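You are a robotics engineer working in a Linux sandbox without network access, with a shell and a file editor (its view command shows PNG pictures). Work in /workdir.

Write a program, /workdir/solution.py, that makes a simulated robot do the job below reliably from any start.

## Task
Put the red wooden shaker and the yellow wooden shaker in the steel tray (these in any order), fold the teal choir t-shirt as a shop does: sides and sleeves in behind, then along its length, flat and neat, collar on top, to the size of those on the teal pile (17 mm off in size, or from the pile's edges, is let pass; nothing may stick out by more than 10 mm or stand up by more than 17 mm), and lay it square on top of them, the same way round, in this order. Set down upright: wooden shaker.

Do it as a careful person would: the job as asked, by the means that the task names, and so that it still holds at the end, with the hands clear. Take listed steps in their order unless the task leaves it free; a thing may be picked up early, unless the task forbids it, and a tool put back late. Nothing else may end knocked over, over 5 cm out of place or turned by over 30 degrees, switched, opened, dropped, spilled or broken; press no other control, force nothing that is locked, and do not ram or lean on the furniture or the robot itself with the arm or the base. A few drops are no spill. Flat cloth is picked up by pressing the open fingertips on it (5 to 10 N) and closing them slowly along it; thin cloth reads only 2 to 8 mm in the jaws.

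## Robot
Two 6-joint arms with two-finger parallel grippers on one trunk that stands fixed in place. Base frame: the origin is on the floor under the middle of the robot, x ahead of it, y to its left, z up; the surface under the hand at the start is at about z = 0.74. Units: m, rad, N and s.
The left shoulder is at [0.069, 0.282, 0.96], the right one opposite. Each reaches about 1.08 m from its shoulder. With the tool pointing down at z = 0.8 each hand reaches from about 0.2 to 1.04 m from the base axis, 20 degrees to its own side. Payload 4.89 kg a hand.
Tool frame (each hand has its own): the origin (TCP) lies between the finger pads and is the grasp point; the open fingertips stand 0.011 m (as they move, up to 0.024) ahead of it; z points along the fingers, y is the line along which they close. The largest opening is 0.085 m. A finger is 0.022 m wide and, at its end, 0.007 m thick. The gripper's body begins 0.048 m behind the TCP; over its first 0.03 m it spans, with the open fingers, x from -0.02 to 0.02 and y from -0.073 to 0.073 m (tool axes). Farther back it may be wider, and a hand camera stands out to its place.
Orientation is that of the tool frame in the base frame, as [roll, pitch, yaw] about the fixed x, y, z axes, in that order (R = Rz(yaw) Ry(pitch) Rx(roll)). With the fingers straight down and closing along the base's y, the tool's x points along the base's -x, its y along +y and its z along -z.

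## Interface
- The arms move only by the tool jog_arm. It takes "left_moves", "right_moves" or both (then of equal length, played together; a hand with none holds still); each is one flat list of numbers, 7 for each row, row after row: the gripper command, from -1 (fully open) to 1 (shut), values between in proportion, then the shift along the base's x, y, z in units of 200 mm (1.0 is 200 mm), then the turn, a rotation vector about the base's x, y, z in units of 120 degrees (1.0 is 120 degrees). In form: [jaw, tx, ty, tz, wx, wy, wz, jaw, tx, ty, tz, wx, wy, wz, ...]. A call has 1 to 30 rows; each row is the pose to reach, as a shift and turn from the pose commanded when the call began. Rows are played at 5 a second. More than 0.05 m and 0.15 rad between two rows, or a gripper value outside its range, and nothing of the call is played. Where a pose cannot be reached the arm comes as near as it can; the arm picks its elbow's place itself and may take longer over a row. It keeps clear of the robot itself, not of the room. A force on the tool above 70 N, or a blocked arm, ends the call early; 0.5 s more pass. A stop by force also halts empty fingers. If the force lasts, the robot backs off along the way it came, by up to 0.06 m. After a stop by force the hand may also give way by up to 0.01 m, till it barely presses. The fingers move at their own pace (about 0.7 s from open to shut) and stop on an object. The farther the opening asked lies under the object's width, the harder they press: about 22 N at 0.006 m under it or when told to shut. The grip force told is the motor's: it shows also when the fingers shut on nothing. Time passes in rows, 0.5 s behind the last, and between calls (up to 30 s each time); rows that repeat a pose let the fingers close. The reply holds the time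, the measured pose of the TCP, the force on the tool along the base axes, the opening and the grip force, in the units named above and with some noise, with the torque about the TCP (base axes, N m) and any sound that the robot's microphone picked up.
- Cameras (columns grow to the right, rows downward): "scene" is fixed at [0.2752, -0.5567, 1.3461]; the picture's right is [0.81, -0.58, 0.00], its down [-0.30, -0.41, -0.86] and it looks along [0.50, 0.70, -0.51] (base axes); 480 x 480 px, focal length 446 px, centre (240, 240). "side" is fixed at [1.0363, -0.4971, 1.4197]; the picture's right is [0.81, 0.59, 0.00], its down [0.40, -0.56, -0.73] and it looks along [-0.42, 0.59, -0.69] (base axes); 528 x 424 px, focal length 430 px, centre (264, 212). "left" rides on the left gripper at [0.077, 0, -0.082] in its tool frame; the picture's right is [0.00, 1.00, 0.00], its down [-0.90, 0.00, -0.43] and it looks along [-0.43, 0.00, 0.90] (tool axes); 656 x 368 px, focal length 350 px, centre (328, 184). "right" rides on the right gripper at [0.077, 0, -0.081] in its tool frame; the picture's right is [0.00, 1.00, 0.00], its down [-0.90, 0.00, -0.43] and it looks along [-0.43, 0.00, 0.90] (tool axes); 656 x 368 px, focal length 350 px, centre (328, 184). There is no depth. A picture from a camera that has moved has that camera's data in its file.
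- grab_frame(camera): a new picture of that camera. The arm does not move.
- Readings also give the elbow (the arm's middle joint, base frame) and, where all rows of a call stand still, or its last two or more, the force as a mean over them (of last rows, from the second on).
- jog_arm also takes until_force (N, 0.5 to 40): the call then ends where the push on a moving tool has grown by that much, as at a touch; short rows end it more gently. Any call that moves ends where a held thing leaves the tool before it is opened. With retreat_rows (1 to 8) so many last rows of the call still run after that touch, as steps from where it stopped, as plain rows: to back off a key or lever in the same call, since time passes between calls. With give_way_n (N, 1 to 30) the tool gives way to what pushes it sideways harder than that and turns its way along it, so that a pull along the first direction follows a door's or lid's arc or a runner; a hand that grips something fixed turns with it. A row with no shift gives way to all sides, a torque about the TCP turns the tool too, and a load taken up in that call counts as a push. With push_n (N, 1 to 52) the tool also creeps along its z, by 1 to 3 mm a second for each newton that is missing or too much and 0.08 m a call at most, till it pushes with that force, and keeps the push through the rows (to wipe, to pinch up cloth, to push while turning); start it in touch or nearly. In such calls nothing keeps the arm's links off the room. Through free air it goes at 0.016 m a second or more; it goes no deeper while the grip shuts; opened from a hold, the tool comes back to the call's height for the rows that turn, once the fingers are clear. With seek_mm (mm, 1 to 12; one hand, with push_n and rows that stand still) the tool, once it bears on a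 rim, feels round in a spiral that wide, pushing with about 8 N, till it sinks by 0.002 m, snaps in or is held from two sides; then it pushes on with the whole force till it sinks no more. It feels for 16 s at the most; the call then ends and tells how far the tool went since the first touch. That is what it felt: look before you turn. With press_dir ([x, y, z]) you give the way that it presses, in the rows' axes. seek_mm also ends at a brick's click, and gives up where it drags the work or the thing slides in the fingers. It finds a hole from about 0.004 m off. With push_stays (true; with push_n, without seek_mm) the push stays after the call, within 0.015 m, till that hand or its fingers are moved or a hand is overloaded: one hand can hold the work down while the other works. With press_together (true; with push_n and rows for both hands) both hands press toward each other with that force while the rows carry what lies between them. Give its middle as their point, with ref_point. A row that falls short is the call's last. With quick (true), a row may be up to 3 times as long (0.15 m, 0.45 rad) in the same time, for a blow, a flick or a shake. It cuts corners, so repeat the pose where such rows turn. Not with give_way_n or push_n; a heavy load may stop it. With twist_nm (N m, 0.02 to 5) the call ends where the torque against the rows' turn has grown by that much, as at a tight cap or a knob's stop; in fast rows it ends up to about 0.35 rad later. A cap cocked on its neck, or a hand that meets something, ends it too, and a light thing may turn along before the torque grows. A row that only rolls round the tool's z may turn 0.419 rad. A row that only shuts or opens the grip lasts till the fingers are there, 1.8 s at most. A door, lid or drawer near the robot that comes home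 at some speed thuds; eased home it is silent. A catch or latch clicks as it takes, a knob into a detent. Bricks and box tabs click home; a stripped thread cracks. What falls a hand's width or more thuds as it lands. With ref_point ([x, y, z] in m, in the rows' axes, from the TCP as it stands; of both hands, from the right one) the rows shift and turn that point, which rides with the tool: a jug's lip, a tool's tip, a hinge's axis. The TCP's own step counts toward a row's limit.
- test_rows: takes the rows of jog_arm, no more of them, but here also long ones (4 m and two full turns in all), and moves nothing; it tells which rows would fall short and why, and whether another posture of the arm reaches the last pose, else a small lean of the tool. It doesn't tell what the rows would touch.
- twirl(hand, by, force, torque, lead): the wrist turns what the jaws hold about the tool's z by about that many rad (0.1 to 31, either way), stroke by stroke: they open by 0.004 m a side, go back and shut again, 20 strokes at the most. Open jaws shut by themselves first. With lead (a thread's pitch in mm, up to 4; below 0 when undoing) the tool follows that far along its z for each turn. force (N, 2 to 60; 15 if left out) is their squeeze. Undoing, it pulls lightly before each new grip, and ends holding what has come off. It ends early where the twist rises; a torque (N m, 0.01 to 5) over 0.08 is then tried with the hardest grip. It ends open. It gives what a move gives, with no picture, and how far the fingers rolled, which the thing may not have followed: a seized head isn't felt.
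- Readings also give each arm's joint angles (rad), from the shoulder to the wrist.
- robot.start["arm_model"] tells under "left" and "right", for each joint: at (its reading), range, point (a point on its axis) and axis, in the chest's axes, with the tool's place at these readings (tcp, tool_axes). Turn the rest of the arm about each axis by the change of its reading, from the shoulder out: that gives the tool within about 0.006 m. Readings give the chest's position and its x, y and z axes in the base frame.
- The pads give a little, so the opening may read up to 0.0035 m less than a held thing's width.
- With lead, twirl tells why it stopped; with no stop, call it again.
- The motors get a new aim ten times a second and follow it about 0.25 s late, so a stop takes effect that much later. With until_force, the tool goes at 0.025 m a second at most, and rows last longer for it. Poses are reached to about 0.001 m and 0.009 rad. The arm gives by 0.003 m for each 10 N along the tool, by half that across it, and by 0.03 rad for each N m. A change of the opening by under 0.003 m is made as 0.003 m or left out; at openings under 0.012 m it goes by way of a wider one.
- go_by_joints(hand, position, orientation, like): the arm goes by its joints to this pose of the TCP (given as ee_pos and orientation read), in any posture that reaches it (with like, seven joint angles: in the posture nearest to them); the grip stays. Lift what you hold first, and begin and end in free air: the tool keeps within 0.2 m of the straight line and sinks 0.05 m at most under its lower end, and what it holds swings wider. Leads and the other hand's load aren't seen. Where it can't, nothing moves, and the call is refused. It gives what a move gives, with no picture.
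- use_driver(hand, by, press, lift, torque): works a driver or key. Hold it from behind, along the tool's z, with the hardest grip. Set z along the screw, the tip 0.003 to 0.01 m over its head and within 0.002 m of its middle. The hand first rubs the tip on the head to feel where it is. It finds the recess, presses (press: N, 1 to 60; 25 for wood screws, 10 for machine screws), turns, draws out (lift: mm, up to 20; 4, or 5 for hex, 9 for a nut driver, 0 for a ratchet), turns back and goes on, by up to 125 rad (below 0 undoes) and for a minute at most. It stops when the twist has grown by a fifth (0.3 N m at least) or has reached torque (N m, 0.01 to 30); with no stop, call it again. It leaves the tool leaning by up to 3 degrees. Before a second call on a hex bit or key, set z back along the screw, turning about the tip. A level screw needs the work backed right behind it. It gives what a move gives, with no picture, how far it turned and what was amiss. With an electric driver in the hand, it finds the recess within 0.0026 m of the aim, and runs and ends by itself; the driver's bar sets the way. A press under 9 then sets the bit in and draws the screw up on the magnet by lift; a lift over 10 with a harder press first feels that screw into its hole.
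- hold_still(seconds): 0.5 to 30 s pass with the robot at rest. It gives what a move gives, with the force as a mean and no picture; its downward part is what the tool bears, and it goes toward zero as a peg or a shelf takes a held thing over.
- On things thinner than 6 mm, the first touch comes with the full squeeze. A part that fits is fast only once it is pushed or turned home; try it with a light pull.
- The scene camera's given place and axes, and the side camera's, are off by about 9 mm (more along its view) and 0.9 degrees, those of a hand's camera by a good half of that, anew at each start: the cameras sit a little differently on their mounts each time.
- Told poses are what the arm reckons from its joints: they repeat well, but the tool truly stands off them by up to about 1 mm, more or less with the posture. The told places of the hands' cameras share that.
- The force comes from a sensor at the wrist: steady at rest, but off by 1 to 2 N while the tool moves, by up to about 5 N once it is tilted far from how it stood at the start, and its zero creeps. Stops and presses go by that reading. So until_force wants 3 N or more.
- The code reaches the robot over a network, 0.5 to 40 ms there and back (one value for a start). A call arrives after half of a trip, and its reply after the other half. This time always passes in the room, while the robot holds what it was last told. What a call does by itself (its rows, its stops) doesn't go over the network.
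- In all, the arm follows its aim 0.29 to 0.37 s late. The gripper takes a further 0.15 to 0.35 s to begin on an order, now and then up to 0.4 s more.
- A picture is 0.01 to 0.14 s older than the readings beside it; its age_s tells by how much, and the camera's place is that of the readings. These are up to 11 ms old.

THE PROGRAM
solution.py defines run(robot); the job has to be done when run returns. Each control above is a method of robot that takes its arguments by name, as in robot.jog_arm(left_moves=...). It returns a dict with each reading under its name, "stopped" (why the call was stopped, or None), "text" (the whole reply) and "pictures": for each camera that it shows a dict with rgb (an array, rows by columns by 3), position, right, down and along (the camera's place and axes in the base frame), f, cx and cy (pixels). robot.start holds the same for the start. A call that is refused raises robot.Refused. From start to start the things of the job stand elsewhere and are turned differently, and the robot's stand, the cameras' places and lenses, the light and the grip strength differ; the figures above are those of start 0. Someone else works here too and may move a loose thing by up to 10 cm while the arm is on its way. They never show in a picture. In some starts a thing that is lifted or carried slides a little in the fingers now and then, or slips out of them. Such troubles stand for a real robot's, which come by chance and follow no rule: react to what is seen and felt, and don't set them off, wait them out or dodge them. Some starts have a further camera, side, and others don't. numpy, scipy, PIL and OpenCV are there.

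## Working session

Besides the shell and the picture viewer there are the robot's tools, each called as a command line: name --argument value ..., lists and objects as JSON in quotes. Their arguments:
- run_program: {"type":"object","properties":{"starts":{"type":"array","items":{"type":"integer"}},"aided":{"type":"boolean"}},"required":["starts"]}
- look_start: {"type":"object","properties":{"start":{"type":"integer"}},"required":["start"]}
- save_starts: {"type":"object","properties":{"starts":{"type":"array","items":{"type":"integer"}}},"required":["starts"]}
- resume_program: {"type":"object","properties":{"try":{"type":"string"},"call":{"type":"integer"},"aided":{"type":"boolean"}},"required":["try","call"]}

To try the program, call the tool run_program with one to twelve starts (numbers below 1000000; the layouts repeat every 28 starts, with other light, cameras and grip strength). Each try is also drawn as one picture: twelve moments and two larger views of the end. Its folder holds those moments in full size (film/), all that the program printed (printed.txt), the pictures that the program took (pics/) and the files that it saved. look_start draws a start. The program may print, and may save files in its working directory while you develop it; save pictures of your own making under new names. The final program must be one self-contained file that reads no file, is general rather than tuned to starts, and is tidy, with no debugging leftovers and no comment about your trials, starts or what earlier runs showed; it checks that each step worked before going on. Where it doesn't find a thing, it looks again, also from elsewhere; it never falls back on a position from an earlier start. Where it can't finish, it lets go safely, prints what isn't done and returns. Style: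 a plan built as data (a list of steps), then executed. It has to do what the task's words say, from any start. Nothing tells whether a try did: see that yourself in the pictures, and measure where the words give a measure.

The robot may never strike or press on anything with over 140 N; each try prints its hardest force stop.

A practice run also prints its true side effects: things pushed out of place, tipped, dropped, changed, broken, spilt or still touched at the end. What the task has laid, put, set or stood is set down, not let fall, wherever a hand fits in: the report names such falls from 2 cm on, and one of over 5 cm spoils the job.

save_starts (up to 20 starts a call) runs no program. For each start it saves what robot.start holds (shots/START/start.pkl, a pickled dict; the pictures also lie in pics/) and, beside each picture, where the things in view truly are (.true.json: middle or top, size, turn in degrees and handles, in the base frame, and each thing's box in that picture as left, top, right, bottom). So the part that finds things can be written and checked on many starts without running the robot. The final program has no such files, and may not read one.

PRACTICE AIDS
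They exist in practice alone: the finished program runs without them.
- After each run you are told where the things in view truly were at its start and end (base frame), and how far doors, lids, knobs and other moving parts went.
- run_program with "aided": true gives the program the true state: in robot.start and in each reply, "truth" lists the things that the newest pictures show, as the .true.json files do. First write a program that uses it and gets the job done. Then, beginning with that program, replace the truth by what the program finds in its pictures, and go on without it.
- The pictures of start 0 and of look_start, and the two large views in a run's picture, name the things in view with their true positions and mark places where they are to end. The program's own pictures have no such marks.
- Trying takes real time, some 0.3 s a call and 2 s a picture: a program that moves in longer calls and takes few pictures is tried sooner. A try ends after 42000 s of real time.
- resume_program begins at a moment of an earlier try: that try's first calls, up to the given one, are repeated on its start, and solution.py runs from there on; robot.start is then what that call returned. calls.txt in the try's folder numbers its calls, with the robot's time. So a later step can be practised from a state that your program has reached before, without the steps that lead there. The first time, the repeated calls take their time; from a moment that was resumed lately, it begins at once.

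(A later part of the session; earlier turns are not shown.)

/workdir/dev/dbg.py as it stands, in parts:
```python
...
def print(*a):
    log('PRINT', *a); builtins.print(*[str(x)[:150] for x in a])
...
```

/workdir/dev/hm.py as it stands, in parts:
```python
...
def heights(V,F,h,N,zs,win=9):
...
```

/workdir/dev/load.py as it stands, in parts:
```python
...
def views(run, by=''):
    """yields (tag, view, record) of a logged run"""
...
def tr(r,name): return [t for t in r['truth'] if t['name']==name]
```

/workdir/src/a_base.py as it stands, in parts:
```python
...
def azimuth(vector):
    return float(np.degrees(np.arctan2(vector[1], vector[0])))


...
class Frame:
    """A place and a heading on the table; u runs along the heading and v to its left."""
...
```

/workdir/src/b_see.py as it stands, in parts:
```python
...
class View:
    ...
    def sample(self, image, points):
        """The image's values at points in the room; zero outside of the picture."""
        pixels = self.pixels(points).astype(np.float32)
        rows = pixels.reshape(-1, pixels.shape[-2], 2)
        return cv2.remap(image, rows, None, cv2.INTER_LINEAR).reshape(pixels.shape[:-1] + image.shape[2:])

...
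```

```bash
cd /workdir && sed -n 18,175p runs/028_start54/log.txt | cut -c1-230
```

```text
     T folded teal  [0.842, -0.672, 0.771] -72.0 0
     T folded teal  [0.84, -0.665, 0.75] -75.0 0
      find_pile (3, array([ 0.7326, -0.7043]), np.float64(17.5), 'cover', 0.98, array([0.226, 0.185]))
[10] survey/park t=12.5 real=21 r: [ 0.581 -0.639  0.98 ] y=0 l=0 w=0.0853 F=[-0.5, -0.3, 0.0] 
[11] tune_camera/search t=15.9 real=26 l: [ 0.654 -0.222  1.034] y=0 l=6 w=0.0853 F=[0.3, 0.1, -0.1] 
[12] LOOK left tune_camera/search
      find_shirt (0, array([ 0.6029, -0.2217]), np.float64(-0.1), 'cover', 0.63, '')
[13] survey/tune_camera t=18.9 real=30 l: [ 0.793 -0.18   0.945] y=-80 l=14 w=0.0853 F=[-0.6, 0.2, 0.6] 
[14] LOOK left survey/tune_camera
[15] look_at_shakers/search t=21.8 real=34 l: [0.647 0.115 1.054] y=0 l=0 w=0.0853 F=[0.2, -0.6, 0.7] 
[16] LOOK left look_at_shakers/search
      find_tray [] -> Frame(origin=array([0.9389, 0.1556]), heading=np.float64(60.21395576695639))
[17] move_shaker/take_shaker t=24.0 real=37 l: [0.719 0.017 0.842] y=-32 l=11 w=0.0853 F=[-0.3, 0.3, 1.0] 
[18] LOOK left move_shaker/take_shaker
[19] move_shaker/take_shaker t=25.6 real=39 l: [0.72  0.018 0.824] y=-32 l=11 w=0.0765 F=[0.3, 0.2, 0.3] 
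[20] move_shaker/take_shaker t=29.1 real=44 l: [0.73  0.01  0.754] y=-32 l=11 w=0.0765 F=[0.1, 0.0, 0.6] 
[21] move_shaker/take_shaker t=31.1 real=47 l: [0.73  0.01  0.754] y=-32 l=11 w=0.0405 F=[-0.1, -0.1, 0.7] 
[22] LOOK left put_shaker_in_tray/move_shaker
     T wooden shake [0.73, 0.01, 0.77] 103.0 0
[23] put_shaker_in_tray/move_shaker t=34.0 real=53 l: [0.841 0.08  0.802] y=-30 l=11 w=0.0 F=[-0.1, -0.3, 1.2] stopped in row 8 (left hand): the held thing left the tool; the commanded pose is now the 
PRINT put the shakers in the tray: stopped in row 8 (left hand): the held thing left the tool; the commanded pose is now the measured one
[24] _run_code/let_go t=34.9 real=55 l: [0.841 0.079 0.802] y=-30 l=11 w=0.0 F=[-0.3, -0.1, 0.6] 
[25] _run_code/let_go t=36.1 real=57 l: [0.841 0.079 0.802] y=-30 l=11 w=0.0248 F=[-0.3, -0.3, 0.5] 
[26] _run_code/let_go t=37.6 real=59 l: [0.841 0.079 0.9  ] y=-30 l=11 w=0.0248 F=[0.7, 0.4, -0.4] 
[27] look_at_shakers/search t=39.4 real=61 l: [0.647 0.115 1.053] y=0 l=0 w=0.0848 F=[0.0, -0.2, 0.0] 
[28] LOOK left look_at_shakers/search
     T wooden shake [0.853, 0.093, 0.77] 83.0 0
      find_tray [] -> Frame(origin=array([0.9399, 0.1564]), heading=np.float64(59.44567338421061))
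[29] look_closely/search t=41.6 real=65 l: [0.831 0.094 0.875] y=0 l=0 w=0.0853 F=[-0.1, 1.0, 0.7] 
[30] LOOK left look_closely/search
[31] move_shaker/take_shaker t=43.5 real=69 l: [0.841 0.102 0.843] y=-38 l=11 w=0.0848 F=[0.0, 0.1, 0.9] 
[32] LOOK left move_shaker/take_shaker
[33] move_shaker/take_shaker t=45.1 real=71 l: [0.842 0.103 0.823] y=-38 l=11 w=0.076 F=[-0.2, 0.2, 0.5] 
[34] move_shaker/take_shaker t=48.6 real=76 l: [0.853 0.095 0.755] y=-38 l=11 w=0.076 F=[0.1, -0.1, 0.8] 
[35] move_shaker/take_shaker t=54.2 real=89 l: [0.853 0.094 0.755] y=-37 l=11 w=0.0455 F=[-0.9, 0.7, 2.4] 
[36] LOOK left put_shaker_in_tray/move_shaker
     T wooden shake [0.852, 0.092, 0.77] 83.0 0
     T steel tray [0.945, 0.142, 0.755] -127.0 0
[37] put_shaker_in_tray/move_shaker t=55.5 real=93 l: [0.853 0.094 0.798] y=-31 l=11 w=0.0455 F=[-0.4, -0.3, -2.7] 
[38] LOOK left put_shaker_in_tray/move_shaker
     T wooden shake [0.853, 0.092, 0.813] 90.0 1
     T steel tray [0.939, 0.152, 0.796] -121.0 1
[39] put_shaker_in_tray/move_shaker t=57.5 real=97 l: [0.978 0.163 0.8  ] y=-31 l=11 w=0.0455 F=[-0.6, 0.3, -2.7] 
[40] move_shaker/set_down t=60.4 real=102 l: [0.98  0.163 0.755] y=-31 l=11 w=0.0455 F=[0.0, 0.3, 0.5] stopped in row 2 (left hand): the force on the tool changed by as much as was asked; the c
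[41] move_shaker/release_shaker t=61.6 real=104 l: [0.979 0.164 0.755] y=-31 l=11 w=0.06 F=[0.2, 0.2, 0.5] 
[42] move_shaker/release_shaker t=62.8 real=106 l: [0.978 0.163 0.835] y=-31 l=11 w=0.06 F=[-0.2, 0.2, 0.1] 
[43] look_at_shakers/search t=66.2 real=111 l: [0.648 0.115 1.054] y=-0 l=0 w=0.0853 F=[-0.2, -0.2, -0.1] 
[44] LOOK left look_at_shakers/search
     T wooden shake [0.979, 0.161, 0.77] 90.0 0
      find_tray [] -> None
[45] look_at_shakers/search t=67.9 real=115 l: [0.657 0.082 1.054] y=-25 l=0 w=0.0853 F=[-0.3, 0.9, 0.4] 
[46] LOOK left look_at_shakers/search
      find_tray [] -> None
[47] look_at_shakers/search t=71.0 real=120 l: [0.657 0.147 1.054] y=25 l=0 w=0.0853 F=[-0.3, 0.5, 0.1] 
[48] LOOK left look_at_shakers/search
      find_tray [] -> None
[49] look_at_shakers/search t=72.6 real=123 l: [0.546 0.116 1.053] y=0 l=0 w=0.0853 F=[0.4, 1.1, 0.2] 
[50] LOOK left look_at_shakers/search
      find_tray [] -> None
[51] look_at_shakers/search t=74.5 real=127 l: [0.728 0.115 1.055] y=-0 l=0 w=0.0853 F=[-0.2, 0.3, 0.9] 
[52] LOOK left look_at_shakers/search
      find_tray [] -> Frame(origin=array([1.0617, 0.2213]), heading=np.float64(59.61265855711508))
[53] look_closely/search t=76.5 real=131 l: [0.945 0.162 0.874] y=0 l=6 w=0.0853 F=[0.0, 0.9, 0.4] 
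[54] LOOK left look_closely/search
     T steel tray [1.066, 0.221, 0.755] -121.0 0
[55] move_shaker/take_shaker t=78.7 real=135 l: [0.949 0.18  0.836] y=-31 l=31 w=0.0853 F=[-0.1, 0.0, 0.5] 
[56] LOOK left move_shaker/take_shaker
[57] move_shaker/take_shaker t=80.3 real=139 l: [0.951 0.179 0.817] y=-30 l=30 w=0.0765 F=[0.1, 0.3, 0.3] 
[58] move_shaker/take_shaker t=83.8 real=144 l: [0.977 0.163 0.767] y=-31 l=31 w=0.0765 F=[1.1, -0.3, 2.5] stopped in row 2 (left hand): the force on the tool changed by as much as was asked; the c
PRINT put the shakers in the tray: something is in the way of the grip on the red shaker
[59] _run_code/let_go t=85.4 real=147 l: [0.977 0.164 0.899] y=-30 l=31 w=0.0765 F=[0.0, -0.3, -0.2] 
[60] look_at_shakers/search t=88.3 real=152 l: [0.647 0.115 1.054] y=-0 l=0 w=0.0853 F=[0.1, 0.7, 0.3] 
[61] LOOK left look_at_shakers/search
      find_tray [] -> None
[62] look_at_shakers/search t=90.2 real=156 l: [0.657 0.082 1.054] y=-25 l=0 w=0.0853 F=[0.0, 1.0, 0.2] 
[63] LOOK left look_at_shakers/search
      find_tray [] -> None
[64] look_at_shakers/search t=92.3 real=160 l: [0.658 0.148 1.055] y=25 l=0 w=0.0853 F=[-0.1, -0.3, 0.0] 
[65] LOOK left look_at_shakers/search
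      find_tray [] -> None
[66] look_at_shakers/search t=93.9 real=163 l: [0.547 0.116 1.054] y=0 l=1 w=0.0853 F=[0.2, 1.4, 0.0] 
[67] LOOK left look_at_shakers/search
      find_tray [] -> None
[68] look_at_shakers/search t=96.4 real=168 l: [0.727 0.116 1.055] y=-0 l=0 w=0.0853 F=[0.0, 0.2, -0.1] 
[69] LOOK left look_at_shakers/search
      find_tray [] -> Frame(origin=array([1.0643, 0.2202]), heading=np.float64(59.422193273874456))
[70] look_closely/search t=98.5 real=172 l: [0.946 0.162 0.874] y=0 l=6 w=0.0853 F=[-0.2, -0.1, -0.2] 
[71] LOOK left look_closely/search
     T steel tray [1.068, 0.22, 0.755] -120.0 0
[72] move_shaker/take_shaker t=101.6 real=177 l: [0.955 0.185 0.835] y=-46 l=30 w=0.0853 F=[-0.1, -0.4, 0.7] 
[73] LOOK left move_shaker/take_shaker
[74] move_shaker/take_shaker t=103.2 real=181 l: [0.957 0.185 0.818] y=-46 l=30 w=0.0765 F=[-0.3, -0.2, 0.6] 
[75] move_shaker/take_shaker t=106.6 real=187 l: [0.982 0.16  0.757] y=-46 l=30 w=0.0765 F=[0.0, 0.6, 0.3] 
[76] move_shaker/take_shaker t=112.3 real=203 l: [0.981 0.16  0.758] y=-46 l=30 w=0.0445 F=[1.4, -0.4, 1.8] 
[77] LOOK left put_shaker_in_tray/move_shaker
     T wooden shake [0.979, 0.159, 0.77] 90.0 0
     T steel tray [1.074, 0.199, 0.755] -135.0 0
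[78] put_shaker_in_tray/move_shaker t=113.8 real=209 l: [0.981 0.16  0.801] y=-31 l=30 w=0.0445 F=[-0.3, 0.3, -2.7] 
[79] LOOK left put_shaker_in_tray/move_shaker
     T wooden shake [0.979, 0.159, 0.813] 105.0 0
     T steel tray [1.061, 0.222, 0.798] -120.0 0
[80] put_shaker_in_tray/move_shaker t=115.9 real=217 l: [1.109 0.223 0.802] y=-30 l=45 w=0.0445 F=[-0.2, -0.2, -2.6] 
PRINT put the shakers in the tray: the left hand cannot reach [1.11 0.22 0.75]
[81] _run_code/let_go t=116.8 real=220 l: [1.109 0.223 0.802] y=-31 l=44 w=0.0445 F=[-0.1, -0.5, -2.9] 
PRINT While letting go: the left hand cannot reach [1.11 0.22 0.8 ]
PRINT put the shakers in the tray: the tray or a shaker was not found
PRINT While letting go: the left hand cannot reach [1.11 0.22 0.8 ]
PRINT put the shakers in the tray: the tray or a shaker was not found
PRINT While letting go: the left hand cannot reach [1.11 0.22 0.8 ]
PRINT put the shakers in the tray: the tray or a shaker was not found
PRINT While letting go: the left hand cannot reach [1.11 0.22 0.8 ]
PRINT put the shakers in the tray: the tray or a shaker was not found
PRINT While letting go: the left hand cannot reach [1.11 0.22 0.8 ]
PRINT put the shakers in the tray: the tray or a shaker was not found
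PRINT While letting go: the left hand cannot reach [1.11 0.22 0.8 ]
PRINT put the shakers in the tray: the tray or a shaker was not found
PRINT While letting go: the left hand cannot reach [1.11 0.22 0.8 ]
PRINT put the shakers in the tray: the tray or a shaker was not found
PRINT While letting go: the left hand cannot reach [1.11 0.22 0.8 ]
PRINT Not done: put the shakers in the tray; fold the first side in; fold the second side in; turn the strip; fold it along its length; make room for the pile; fetch the pile; line the shirt up with the pile; lay the shirt on the 
```

View /workdir/runs/028_start54/film.png

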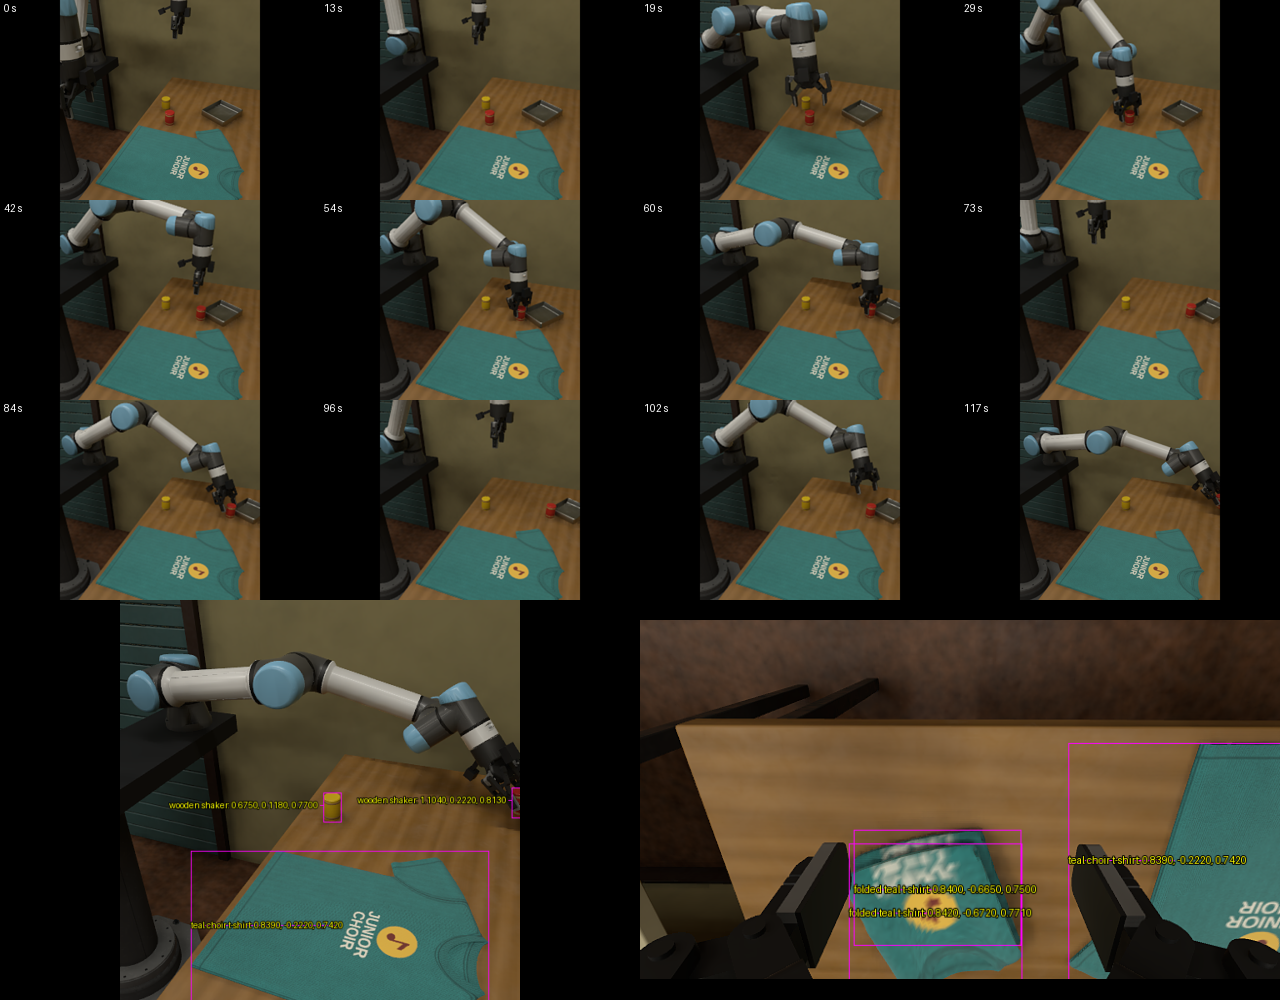

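```bash
cd /workdir && cat dev/fin.py dev/hm.py && python dev/fin.py 028 0 4
```

```text
# final stacks: fin.py RUN [view 0..2|dock] [cols] [starts]
exec(open('/workdir/dev/load.py').read())
run=sys.argv[1]; which=sys.argv[2] if len(sys.argv)>2 else '0'; cols=int(sys.argv[3]) if len(sys.argv)>3 else 4; N=1600//cols; ims=[]
only=sys.argv[4].split(',') if len(sys.argv)>4 else None
for d in sorted(glob.glob(f'/workdir/runs/{run}_start*'),key=lambda d:int(d.split('start')[-1])):
    s=d.split('start')[-1]
    if only and s not in only: continue
    fs=[f for f in sorted(glob.glob(d+'/pics/*.png')) if not os.path.basename(f).startswith('000')]
    R=list(map(json.loads,open(d+'/views.txt'))); L=list(zip(fs[-len(R):],R))
    tops=[i for i,(f,r) in enumerate(L) if 'look_at_top' in r['by']]
    if len(tops)<3: continue
    f,r=L[tops[0] if which=='dock' else tops[-3+int(which)]]; p=loadpic(f); v=View(p,[np.array(x) for x in r['pose']],r['w'],np.array(r['mount']))
    t=tr(r,'teal choir t-shirt')[0]; P=sorted(tr(r,'folded teal t-shirt'),key=lambda t:-t['centre'][2]); F=Frame(np.array(P[0]['centre'][:2]),P[0]['yaw']+90)
    z=.797; h=.15; res=2*h/N; V,U=np.meshgrid(h-res*np.arange(N),h-res*np.arange(N)); W=F.world(np.stack([U,V],-1))
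    im=cv2.remap(p['rgb'],v.pixels(np.dstack([W,np.full((N,N),z)])).astype('f4'),None,cv2.INTER_CUBIC)[...,::-1].copy()
    im=cv2.convertScaleAbs(im,alpha=125/np.median(im[...,1][im[...,1]>0]))
    cv2.polylines(im,[((h-rectangle(0.229,0.189)[:,::-1])/res).astype(np.int32)],True,(255,255,255),1)
    C=F.local(t['corners'])
    for c in C: cv2.circle(im,tuple(((h-c[::-1])/res).astype(int)),2,(0,0,255),-1)
    cv2.putText(im,f"{s} top {1000*(t['top_z']-.782):.0f}",(4,14),0,0.5,(0,255,255))
    ims.append(im)
    print(s,'top %.0f'%(1000*(t['top_z']-.782)),'u %.0f %.0f'%(1000*(C[:,0].min()+.1145),1000*(C[:,0].max()-.1145)),'v %.0f %.0f'%(1000*(C[:,1].min()+.0945),1000*(C[:,1].max()-.0945)),'neck',(1000*F.local(t['neck'])).round(),'lower',(1000*F.local(P[1]['centre'])).round() if len(P)>1 else '')
while len(ims)%cols: ims.append(np.zeros_like(ims[0]))
cv2.imwrite('/workdir/dev/m.png',np.vstack([np.hstack(ims[i:i+cols]) for i in range(0,len(ims),cols)]))
# height maps by plane sweep: hm.py RUN by group(-1) starts z0
exec(open('/workdir/dev/load.py').read())
def heights(V,F,h,N,zs,win=9):
    res=2*h/N; W,U=np.meshgrid(h-res*np.arange(N),h-res*np.arange(N)); P=F.world(np.stack([U,W],-1))
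    G=[]
    for v in V:
        g=np.log(v.picture['rgb'].astype('f4')[...,:2].sum(2)+10); g=cv2.GaussianBlur(g,(0,0),0.7); G.append(g)
    C=[]
    for z in zs:
        Q=np.dstack([P,np.full((N,N),z)]); I=[v.sample(g,Q) for v,g in zip(V,G)]; M=[v.sample(v.clear,Q)>0 for v in V]
        I=[i-cv2.GaussianBlur(i,(0,0),3) for i in I]; I=[i/np.sqrt(cv2.GaussianBlur(i*i,(0,0),win/2)+1e-5) for i in I]
        num=sum(cv2.GaussianBlur(I[a]*I[b]*(M[a]&M[b]),(0,0),win/2) for a in range(len(V)) for b in range(a))
        C.append(num/(len(V)*(len(V)-1)/2))
    C=np.array(C); H=cv2.medianBlur(zs[C.argmax(0)].astype('f4'),5)
    return H,C.max(0),P
if __name__=='__main__':
    run,by,grp,starts=sys.argv[1:5]; z0=float(sys.argv[5]); n=int(sys.argv[6]) if len(sys.argv)>6 else 3; ims=[]
    for s in starts.split(','):
        L=[(v,r) for _,v,r in views(f'{run}_start{s}',by) if f'start{s}/' in r['file']]; g=int(grp)%(len(L)//n); L=L[g*n:g*n+n]
        t=tr(L[0][1],'teal choir t-shirt')[0]; F=Frame(np.array(t['centre'][:2]),azimuth(np.array(t['neck'][:2])-t['centre'][:2]))
        H,S,P=heights([v for v,_ in L],F,0.14,200,np.arange(z0-0.004,z0+0.06,0.001))
        im=cv2.applyColorMap(np.clip((H-z0)/0.05*255,0,255).astype('u1'),cv2.COLORMAP_TURBO); 
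        rgb=L[0][0].sample(L[0][0].picture['rgb'],np.dstack([P,np.where(S>0.25,H,z0+0.02)]))[...,::-1]; teal=(rgb[...,1].astype(int)>rgb[...,2])|(rgb[...,2]>1.5*np.median(rgb[...,1]))
        im[S<0.2]=0; im=cv2.resize(np.vstack([im,cv2.convertScaleAbs(rgb,alpha=1.3)]),None,fx=1.33,fy=1.33)
        cv2.putText(im,f"{s} top {1000*(t['top_z']-z0):.0f} med {1000*(np.median(H[50:150,50:150])-z0):.0f}",(4,14),0,0.5,(255,255,255)); ims.append(im)
    bar=cv2.applyColorMap(np.tile(np.linspace(0,255,ims[0].shape[1]*min(6,len(ims))).astype('u1'),(16,1)),cv2.COLORMAP_TURBO)
    for k in range(0,50,5): cv2.putText(bar,str(k),(int(k/50*bar.shape[1]),13),0,0.45,(255,255,255))
    while len(ims)>6 and len(ims)%6: ims.append(np.zeros_like(ims[0]))
    cv2.imwrite('/workdir/dev/m.png',np.vstack([np.hstack(ims[i:i+6]) for i in range(0,len(ims),6)]+[bar]))
34 top 32 u 1 -7 v 2 17 neck [111.  14.] lower [ 4. -1.]
35 top 34 u -4 -20 v 1 6 neck [106.  -3.] lower [-5. -2.]
36 top 29 u 2 -16 v 8 3 neck [101.   4.] lower [-7. -0.]
38 top 31 u 1 -11 v 2 3 neck [106.   4.] lower [-1. -6.]
40 top 29 u 6 -19 v 4 8 neck [100.   9.] lower [-2. -6.]
42 top 33 u 3 -11 v 6 1 neck [110.   6.] lower [-3. -7.]
45 top 29 u -0 -16 v -5 7 neck [104.  -5.] lower [0. 0.]
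48 top 30 u 7 -9 v 2 9 neck [110.   4.] lower [ 8. -0.]
50 top 30 u 8 -2 v 10 2 neck [118.  14.] lower [-1. -1.]
53 top 30 u 31 12 v 3 1 neck [122.  -1.] lower [25. -7.]
55 top 35 u 3 -12 v 6 -0 neck [103.   5.] lower [-1. -8.]
```

View /workdir/dev/m.png

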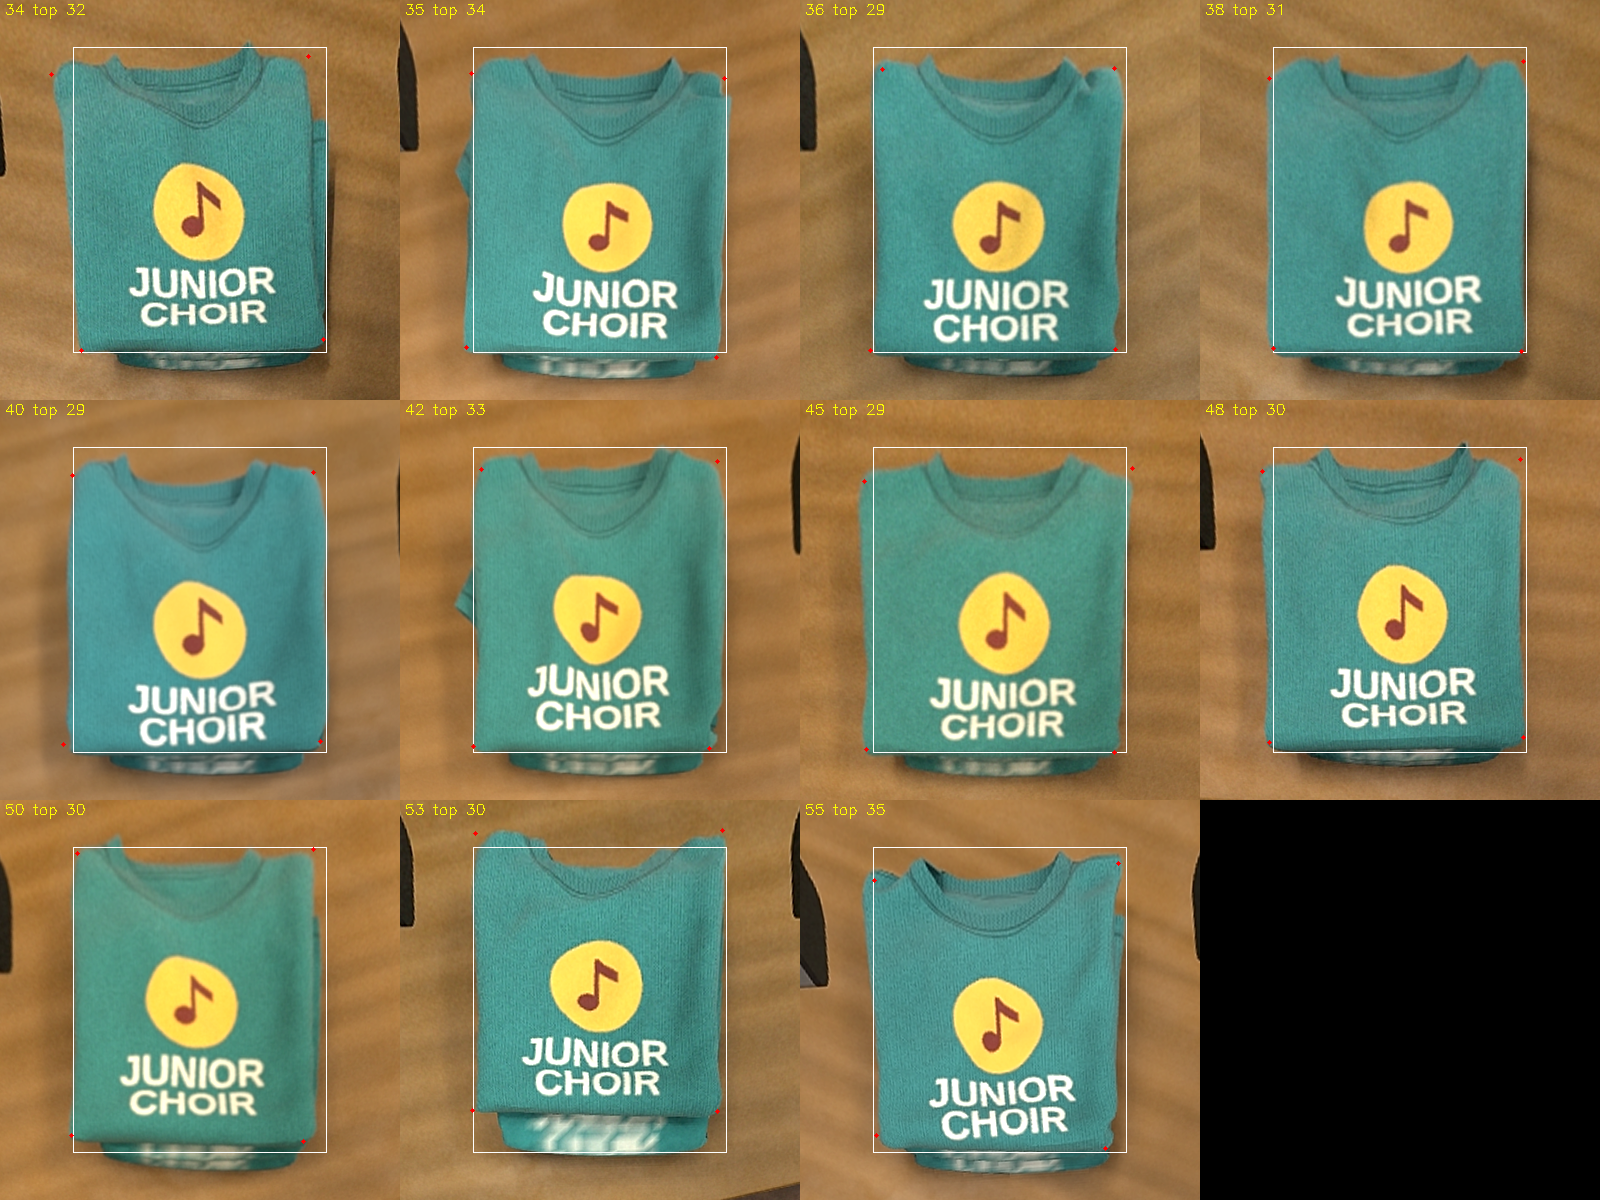

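```bash
cd /workdir && cat dev/t18.py dev/t17.py && python dev/t18.py 025 028 && python dev/t17.py 028 && grep -h "fold_length" runs/028_start34/log.txt | cut -c1-260; grep -H "  hem" runs/028_start*/log.txt
```

```text
# sleeve tips and hem corners in the packet, right after the length fold
exec(open('/workdir/dev/load.py').read())
import re
for run in sys.argv[1:]:
  for d in sorted(glob.glob(f'/workdir/runs/{run}_start*'),key=lambda d:int(d.split('start')[-1])):
    s=d.split('start')[-1]; L=open(d+'/log.txt').read().split('\n'); T=eval(L[0]) if L[0].startswith('{') else {}
    ks=[i for i,l in enumerate(L) if 'find_shirt (3' in l]
    if not ks: continue
    i=ks[0]; n=[float(x) for x in re.findall(r'-?\d+\.?\d*',L[i].replace('float64',''))]; F=Frame(np.array(n[1:3]),n[3])
    t=eval('('+[l for l in L[:i] if 'T teal' in l][-1].split('teal choir t')[1].replace(']] [',']], [').replace('] 0.','], 0.')+')')
    c=(1000*F.local(t[0])).round().astype(int)
    print(run,s,'arc',T.get('arc3'),'hem',c[0],c[1],'sleeves',c[2],c[3],'z',[round(1000*(p[2]-.74)) for p in t[0][2:]],'neck',(1000*F.local(t[1])).round(),'top',round(1000*(t[2]-.74)),'size',n[5:7],'hd',n[3],[l.split('hem')[1] for l in L if l.startswith('      hem')])
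exec(open('/workdir/dev/load.py').read())
np.set_printoptions(precision=1,suppress=True)
import re
run=sys.argv[1]
for d in sorted(glob.glob(f'/workdir/runs/{run}_start*'),key=lambda d:int(d.split('start')[-1])):
    s=d.split('start')[-1]
    L=[(v,r) for _,v,r in views(f'{run}_start{s}','find_hem') if f'start{s}/' in r['file']][:2]
    if len(L)<2: continue
    tips={r['hand']:np.array(r['pose'][0])+.024*np.array(r['pose'][1])[:,2] for v,r in L}
    a=tips['right']-tips['left']; F=Frame((tips['left']+tips['right'])[:2]/2,azimuth(a)-90).moved(-.1)
    O={r['hand']:v.outline(TABLE+.004,TABLE+.007) for v,r in L}
    out=[]
    for h,seg in (('left',((.0,-HALF_WIDTH),(.06,-HALF_WIDTH))),('right',((.06,HALF_WIDTH),(.0,HALF_WIDTH))),('left',((0,.02),(0,-.085))),('right',((0,.085),(0,-.02)))):
        try: e=O[h].side(F,*seg,gate=.03)*1000; out.append(e[:,1] if seg[0][1]==seg[1][1] else e[:,0])
        except Trouble: out.append(None)
    print(s,'span %.0f'%(1000*norm(a[:2])),*out)
025 0 arc 0.07 hem [200  26] [194 -37] sleeves [122  65] [121 -15] z [18, 5] neck [191.   7.] top 50 size [0.217, 0.2] hd 44.7 []
025 1 arc 0.11 hem [178  22] [180 -25] sleeves [145  59] [142 -30] z [17, 7] neck [213.  -2.] top 31 size [0.229, 0.193] hd 44.9 []
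025 2 arc 0.15 hem [171  24] [173 -22] sleeves [134  54] [160  91] z [26, 11] neck [216.  -3.] top 42 size [0.233, 0.192] hd 45.0 []
025 3 arc 0.07 hem [204  39] [194 -16] sleeves [132  64] [100  -5] z [17, 5] neck [178. -10.] top 53 size [0.206, 0.181] hd 43.1 []
025 4 arc 0.11 hem [189  39] [183 -28] sleeves [152  55] [144   5] z [14, 4] neck [212.  -8.] top 32 size [0.227, 0.195] hd 47.0 []
025 5 arc 0.15 hem [166  57] [166 -29] sleeves [147  48] [145 -13] z [22, 13] neck [221.  -8.] top 37 size [0.227, 0.198] hd 47.9 []
025 8 arc 0.07 hem [194  29] [190 -24] sleeves [138  56] [104  -9] z [15, 5] neck [163.  -3.] top 55 size [0.202, 0.192] hd 44.4 []
025 9 arc 0.11 hem [186  33] [174  -9] sleeves [160  59] [106  46] z [20, 9] neck [212.   1.] top 39 size [0.228, 0.18] hd 47.2 []
025 13 arc 0.15 hem [178  42] [174 -27] sleeves [149  48] [121  61] z [25, 9] neck [218.   0.] top 37 size [0.23, 0.197] hd 46.8 []
025 19 arc 0.07 hem [196  29] [195 -22] sleeves [138  57] [140 -44] z [17, 9] neck [206.  -4.] top 37 size [0.222, 0.184] hd 51.2 []
025 24 arc 0.11 hem [180  23] [177 -22] sleeves [144  55] [135  26] z [19, 10] neck [212.   3.] top 35 size [0.225, 0.191] hd 45.8 []
025 27 arc 0.15 hem [182  41] [166 -17] sleeves [160  61] [139  80] z [18, 9] neck [226.  14.] top 34 size [0.24, 0.182] hd 47.2 []
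028 34 arc 0.12 hem [179  25] [171 -28] sleeves [153  67] [142  48] z [21, 9] neck [230.  15.] top 37 size [0.241, 0.189] hd 51.7 []
028 35 arc 0.15 hem [173  38] [173 -16] sleeves [139  48] [156  98] z [25, 3] neck [219.   8.] top 39 size [0.231, 0.195] hd 43.2 []
028 36 arc 0.12 hem [178  28] [176 -17] sleeves [147  59] [147 -44] z [16, 9] neck [213.   5.] top 32 size [0.228, 0.184] hd 50.6 []
028 38 arc 0.15 hem [181  51] [165 -12] sleeves [158  50] [155  68] z [28, 9] neck [223.   7.] top 37 size [0.239, 0.198] hd 45.7 []
028 40 arc 0.12 hem [183  42] [173 -19] sleeves [138  47] [92 33] z [20, 5] neck [212.   6.] top 37 size [0.227, 0.201] hd 47.7 []
028 42 arc 0.15 hem [172  34] [173 -27] sleeves [139  52] [120 107] z [22, 10] neck [220.   6.] top 41 size [0.24, 0.192] hd 47.7 []
028 45 arc 0.12 hem [179  31] [174 -23] sleeves [154  51] [133  -3] z [15, 5] neck [213.  -9.] top 33 size [0.237, 0.195] hd 46.8 []
028 48 arc 0.15 hem [170  38] [173 -15] sleeves [152  52] [153  20] z [16, 6] neck [218.  -3.] top 35 size [0.236, 0.198] hd 47.0 []
028 50 arc 0.12 hem [174  26] [169 -19] sleeves [153  56] [98 68] z [24, 10] neck [226.  25.] top 40 size [0.24, 0.182] hd 44.8 []
028 53 arc 0.15 hem [180  29] [174 -19] sleeves [155  54] [157 -35] z [15, 10] neck [224.   1.] top 36 size [0.233, 0.184] hd 44.2 []
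028 55 arc 0.15 hem [185  39] [169  -9] sleeves [164  54] [163  32] z [16, 8] neck [218.   0.] top 34 size [0.229, 0.184] hd 45.7 []
34 span 163 [-83.7 -84.6] [101.1  99.8] [15.5  9.8] [11.9 14.9]
35 span 163 [-81.5 -96.2] [97.3 95.5] [17.8 13.7] [15.5 16.4]
36 span 164 [-83.9 -85.5] [93.6 95. ] [13.4  9.2] [11.5 11.7]
38 span 163 [-83.1 -85.3] [102.2 100.2] [11.7  6.7] [12.1  8. ]
40 span 165 [-80.7 -84.3] [105.2 109.2] [10.2 -1.5] [14.2 10.9]
42 span 164 [-77.2 -80. ] [102.4 101.9] [16.3  8.9] [16.1 16.3]
45 span 164 [-75.2 -83.4] [105.8 104.9] [21.7 13. ] [16.6 18.6]
48 span 164 [-73.6 -78.4] [105.4 103.2] [16.5 10.9] [15.7 16.3]
50 span 165 [-83.2 -85.7] [98.2 96.8] [16. 10.] [14.7 15.1]
53 span 163 [-94.8 -94.5] [86.6 83.7] [11.6 12.7] [ 9.9 13.5]
55 span 163 [-81.6 -82.6] [89.4 84.5] [16.8  7. ] [14.8 11.5]
[99] fold_length/pinch t=199.4 real=1927 l: [ 0.636 -0.237  0.746] y=-44 l=22 w=0.0035 F=[-1.2, 0.6, 7.7] r: [ 0.745 -0.348  0.744] y=-44 l=0 w=0.0059 F=[-0.5, -0.5, 7.2] 
[100] _run_code/fold_length t=201.0 real=1978 l: [ 0.633 -0.234  0.758] y=-45 l=22 w=0.0028 F=[-0.4, -0.6, -0.1] r: [ 0.747 -0.351  0.756] y=-44 l=0 w=0.0049 F=[-0.9, 1.0, -1.8] 
[101] fold_length/carry t=206.2 real=2183 l: [ 0.748 -0.117  0.842] y=-45 l=22 w=0.0028 F=[-0.7, -0.7, 0.2] r: [ 0.861 -0.235  0.842] y=-44 l=0 w=0.0049 F=[-0.9, -0.2, -1.6] 
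[104] fold_length/carry t=208.2 real=2282 l: [ 0.818 -0.06   0.76 ] y=-45 l=22 w=0.0028 F=[-0.6, -1.2, 1.3] r: [ 0.931 -0.177  0.761] y=-44 l=0 w=0.0049 F=[-2.6, 0.0, -0.6] 
[105] fold_length/brush_off t=210.7 real=2359 l: [ 0.829 -0.049  0.76 ] y=-44 l=22 w=0.0399 F=[-1.2, -0.1, 0.6] r: [ 0.943 -0.166  0.76 ] y=-44 l=1 w=0.0399 F=[-0.9, -0.9, -1.2] 
[106] fold_length/brush_off t=212.4 real=2415 l: [ 0.849 -0.027  0.819] y=-44 l=22 w=0.0399 F=[-0.8, -0.1, 0.0] r: [ 0.964 -0.144  0.819] y=-44 l=9 w=0.0399 F=[0.1, -0.6, -1.2] 
runs/028_start34/log.txt:     hem [0.0137 0.0101]
runs/028_start35/log.txt:     hem [0.0167 0.0043]
runs/028_start36/log.txt:     hem [0.0117 0.0028]
runs/028_start38/log.txt:     hem [0.0097 0.0115]
runs/028_start40/log.txt:     hem [0.0096 0.0122]
runs/028_start42/log.txt:     hem [0.0148 0.0104]
runs/028_start45/log.txt:     hem [0.0167 0.0148]
runs/028_start48/log.txt:     hem [0.0141 0.0146]
runs/028_start50/log.txt:     hem [0.0142 0.0073]
runs/028_start53/log.txt:     hem [ 0.0127 -0.0046]
runs/028_start55/log.txt:     hem [0.0124 0.0039]
```

```bash
cd /workdir && python - <<'E'
import json
for l in open('runs/028_start34/views.txt'):
    r=json.loads(l)
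    if r['by'].endswith('find_hem') or 'find_hem' in r['by']:
        print(r['by']); print(json.dumps([t for t in r['truth'] if 'choir' in t['name']])); break
E
cat dev/t15.py
```

```text
find_hem/find_hem
[{"name": "choir tray", "top": [0.865, 0.194, 0.744], "size": [0.142, 0.122], "yaw": -76.0}, {"name": "teal choir t-shirt", "centre": [0.79, -0.192, 0.769], "corners": [[0.791, -0.322, 0.753], [0.933, -0.19, 0.746], [0.808, -0.056, 0.752], [0.666, -0.197, 0.751]], "top_z": 0.86, "own_corners": [[0.844, -0.096, 0.755], [0.886, -0.141, 0.757], [0.762, -0.134, 0.798], [0.804, -0.129, 0.762]], "lies_open": 0.27, "neck": [0.791, -0.189, 0.839]}]
# packets right after the length fold
exec(open('/workdir/dev/load.py').read())
run=sys.argv[1]; which=sys.argv[2]; cols=int(sys.argv[3]) if len(sys.argv)>3 else 4; N=1600//cols; ims=[]
only=sys.argv[4].split(',') if len(sys.argv)>4 else None
for d in sorted(glob.glob(f'/workdir/runs/{run}_start*'),key=lambda d:int(d.split('start')[-1])):
    s=d.split('start')[-1]
    if only and s not in only: continue
    fs=[f for f in sorted(glob.glob(d+'/pics/*.png')) if not os.path.basename(f).startswith('000')]
    L=list(zip(fs,map(json.loads,open(d+'/views.txt'))))
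    hem=[i for i,(f,r) in enumerate(L) if 'find_hem' in r['by']]
    if not hem: continue
    looks=[i for i,(f,r) in enumerate(L) if 'look_at_shirt' in r['by']]
    tops=[i for i,(f,r) in enumerate(L) if 'look_at_top' in r['by']]
    try: i={'strip':lambda:[i for i in looks if i<hem[0]][-1],'packet':lambda:[i for i in looks if i>hem[-1]][0],'beside':lambda:looks[-1],'top':lambda:tops[0],'last':lambda:tops[-1]}[which]()
    except IndexError: continue
    f,r=L[i]; p=loadpic(f); v=View(p,[np.array(x) for x in r['pose']],r['w'],np.array(r['mount']))
    t=tr(r,'teal choir t-shirt')[0]; z=dict(strip=.75,packet=.757,beside=.757,top=.797,last=.797)[which]; h=0.25 if which=='strip' else 0.16
    if which in('top','last'):
        P=sorted(tr(r,'folded teal t-shirt') or [x for _,q in L for x in tr(q,'folded teal t-shirt')][-2:],key=lambda t:-t['centre'][2])[0]; F=Frame(np.array(P['centre'][:2]),P['yaw']+90)
    else: F=Frame(np.array(t['centre'][:2]),azimuth(np.array(t['neck'][:2])-t['centre'][:2]))
    res=2*h/N; V,U=np.meshgrid(h-res*np.arange(N),h-res*np.arange(N)); P=F.world(np.stack([U,V],-1))
    im=cv2.remap(p['rgb'],v.pixels(np.dstack([P,np.full((N,N),z)])).astype('f4'),None,cv2.INTER_CUBIC)[...,::-1].copy()
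    im=cv2.convertScaleAbs(im,alpha=125/np.median(im[...,1][im[...,1]>0]))
    if which!='strip': cv2.polylines(im,[((h-rectangle(0.229,0.189)[:,::-1])/res).astype(np.int32)],True,(255,255,255),1)
    T=eval(open(d+'/log.txt').readline()) if open(d+'/log.txt').read(1)=='{' else {}
    cv2.putText(im,f"{s} top {t['top_z']}",(4,14),0,0.5,(0,255,255)); cv2.putText(im,' '.join(f'{k}={T[k]}' for k in sys.argv[5:] if k in T),(4,N-6),0,0.42,(0,255,255))
    ims.append(im)
while len(ims)%cols: ims.append(np.zeros_like(ims[0]))
cv2.imwrite('/workdir/dev/m.png',np.vstack([np.hstack(ims[i:i+cols]) for i in range(0,len(ims),cols)]))
```

```bash
cd /workdir && cat > /tmp/hm2.py <<'E'
__name__='x'
exec(open('/workdir/dev/hm.py').read())
run=sys.argv[1]; z0=.782; ims=[]
for s in sys.argv[2].split(','):
    L=[(v,r) for _,v,r in views(f'{run}_start{s}','look_at_top') if f'start{s}/' in r['file']][-3:]
    t=tr(L[0][1],'teal choir t-shirt')[0]; F=Frame(np.array(t['centre'][:2]),azimuth(np.array(t['neck'][:2])-t['centre'][:2]))
    H,S,P=heights([v for v,_ in L],F,0.14,200,np.arange(z0-0.004,z0+0.05,0.001))
    im=cv2.applyColorMap(np.clip((H-z0)/0.05*255,0,255).astype('u1'),cv2.COLORMAP_TURBO); 
    rgb=L[0][0].sample(L[0][0].picture['rgb'],np.dstack([P,np.where(S>0.25,H,z0+0.02)]))[...,::-1]
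    im[S<0.2]=0; im=cv2.resize(np.vstack([im,cv2.convertScaleAbs(rgb,alpha=1.3)]),None,fx=1.33,fy=1.33)
    cv2.putText(im,f"{s} top {1000*(t['top_z']-z0):.0f} med {1000*(np.median(H[35:165,45:155][S[35:165,45:155]>.3])-z0):.0f} c {1000*(t['centre'][2]-z0):.0f}",(4,14),0,0.5,(255,255,255)); ims.append(im)
bar=cv2.applyColorMap(np.tile(np.linspace(0,255,ims[0].shape[1]*min(6,len(ims))).astype('u1'),(16,1)),cv2.COLORMAP_TURBO)
for k in range(0,50,5): cv2.putText(bar,str(k),(int(k/50*bar.shape[1]),13),0,0.45,(255,255,255))
while len(ims)>6 and len(ims)%6: ims.append(np.zeros_like(ims[0]))
cv2.imwrite('/workdir/dev/m.png',np.vstack([np.hstack(ims[i:i+6]) for i in range(0,len(ims),6)]+[bar]))
E
cp /tmp/hm2.py dev/hm2.py; python dev/hm2.py 028 34,35,36,38,40,42,45,48,50,53,55
```

```text
(no output)
```

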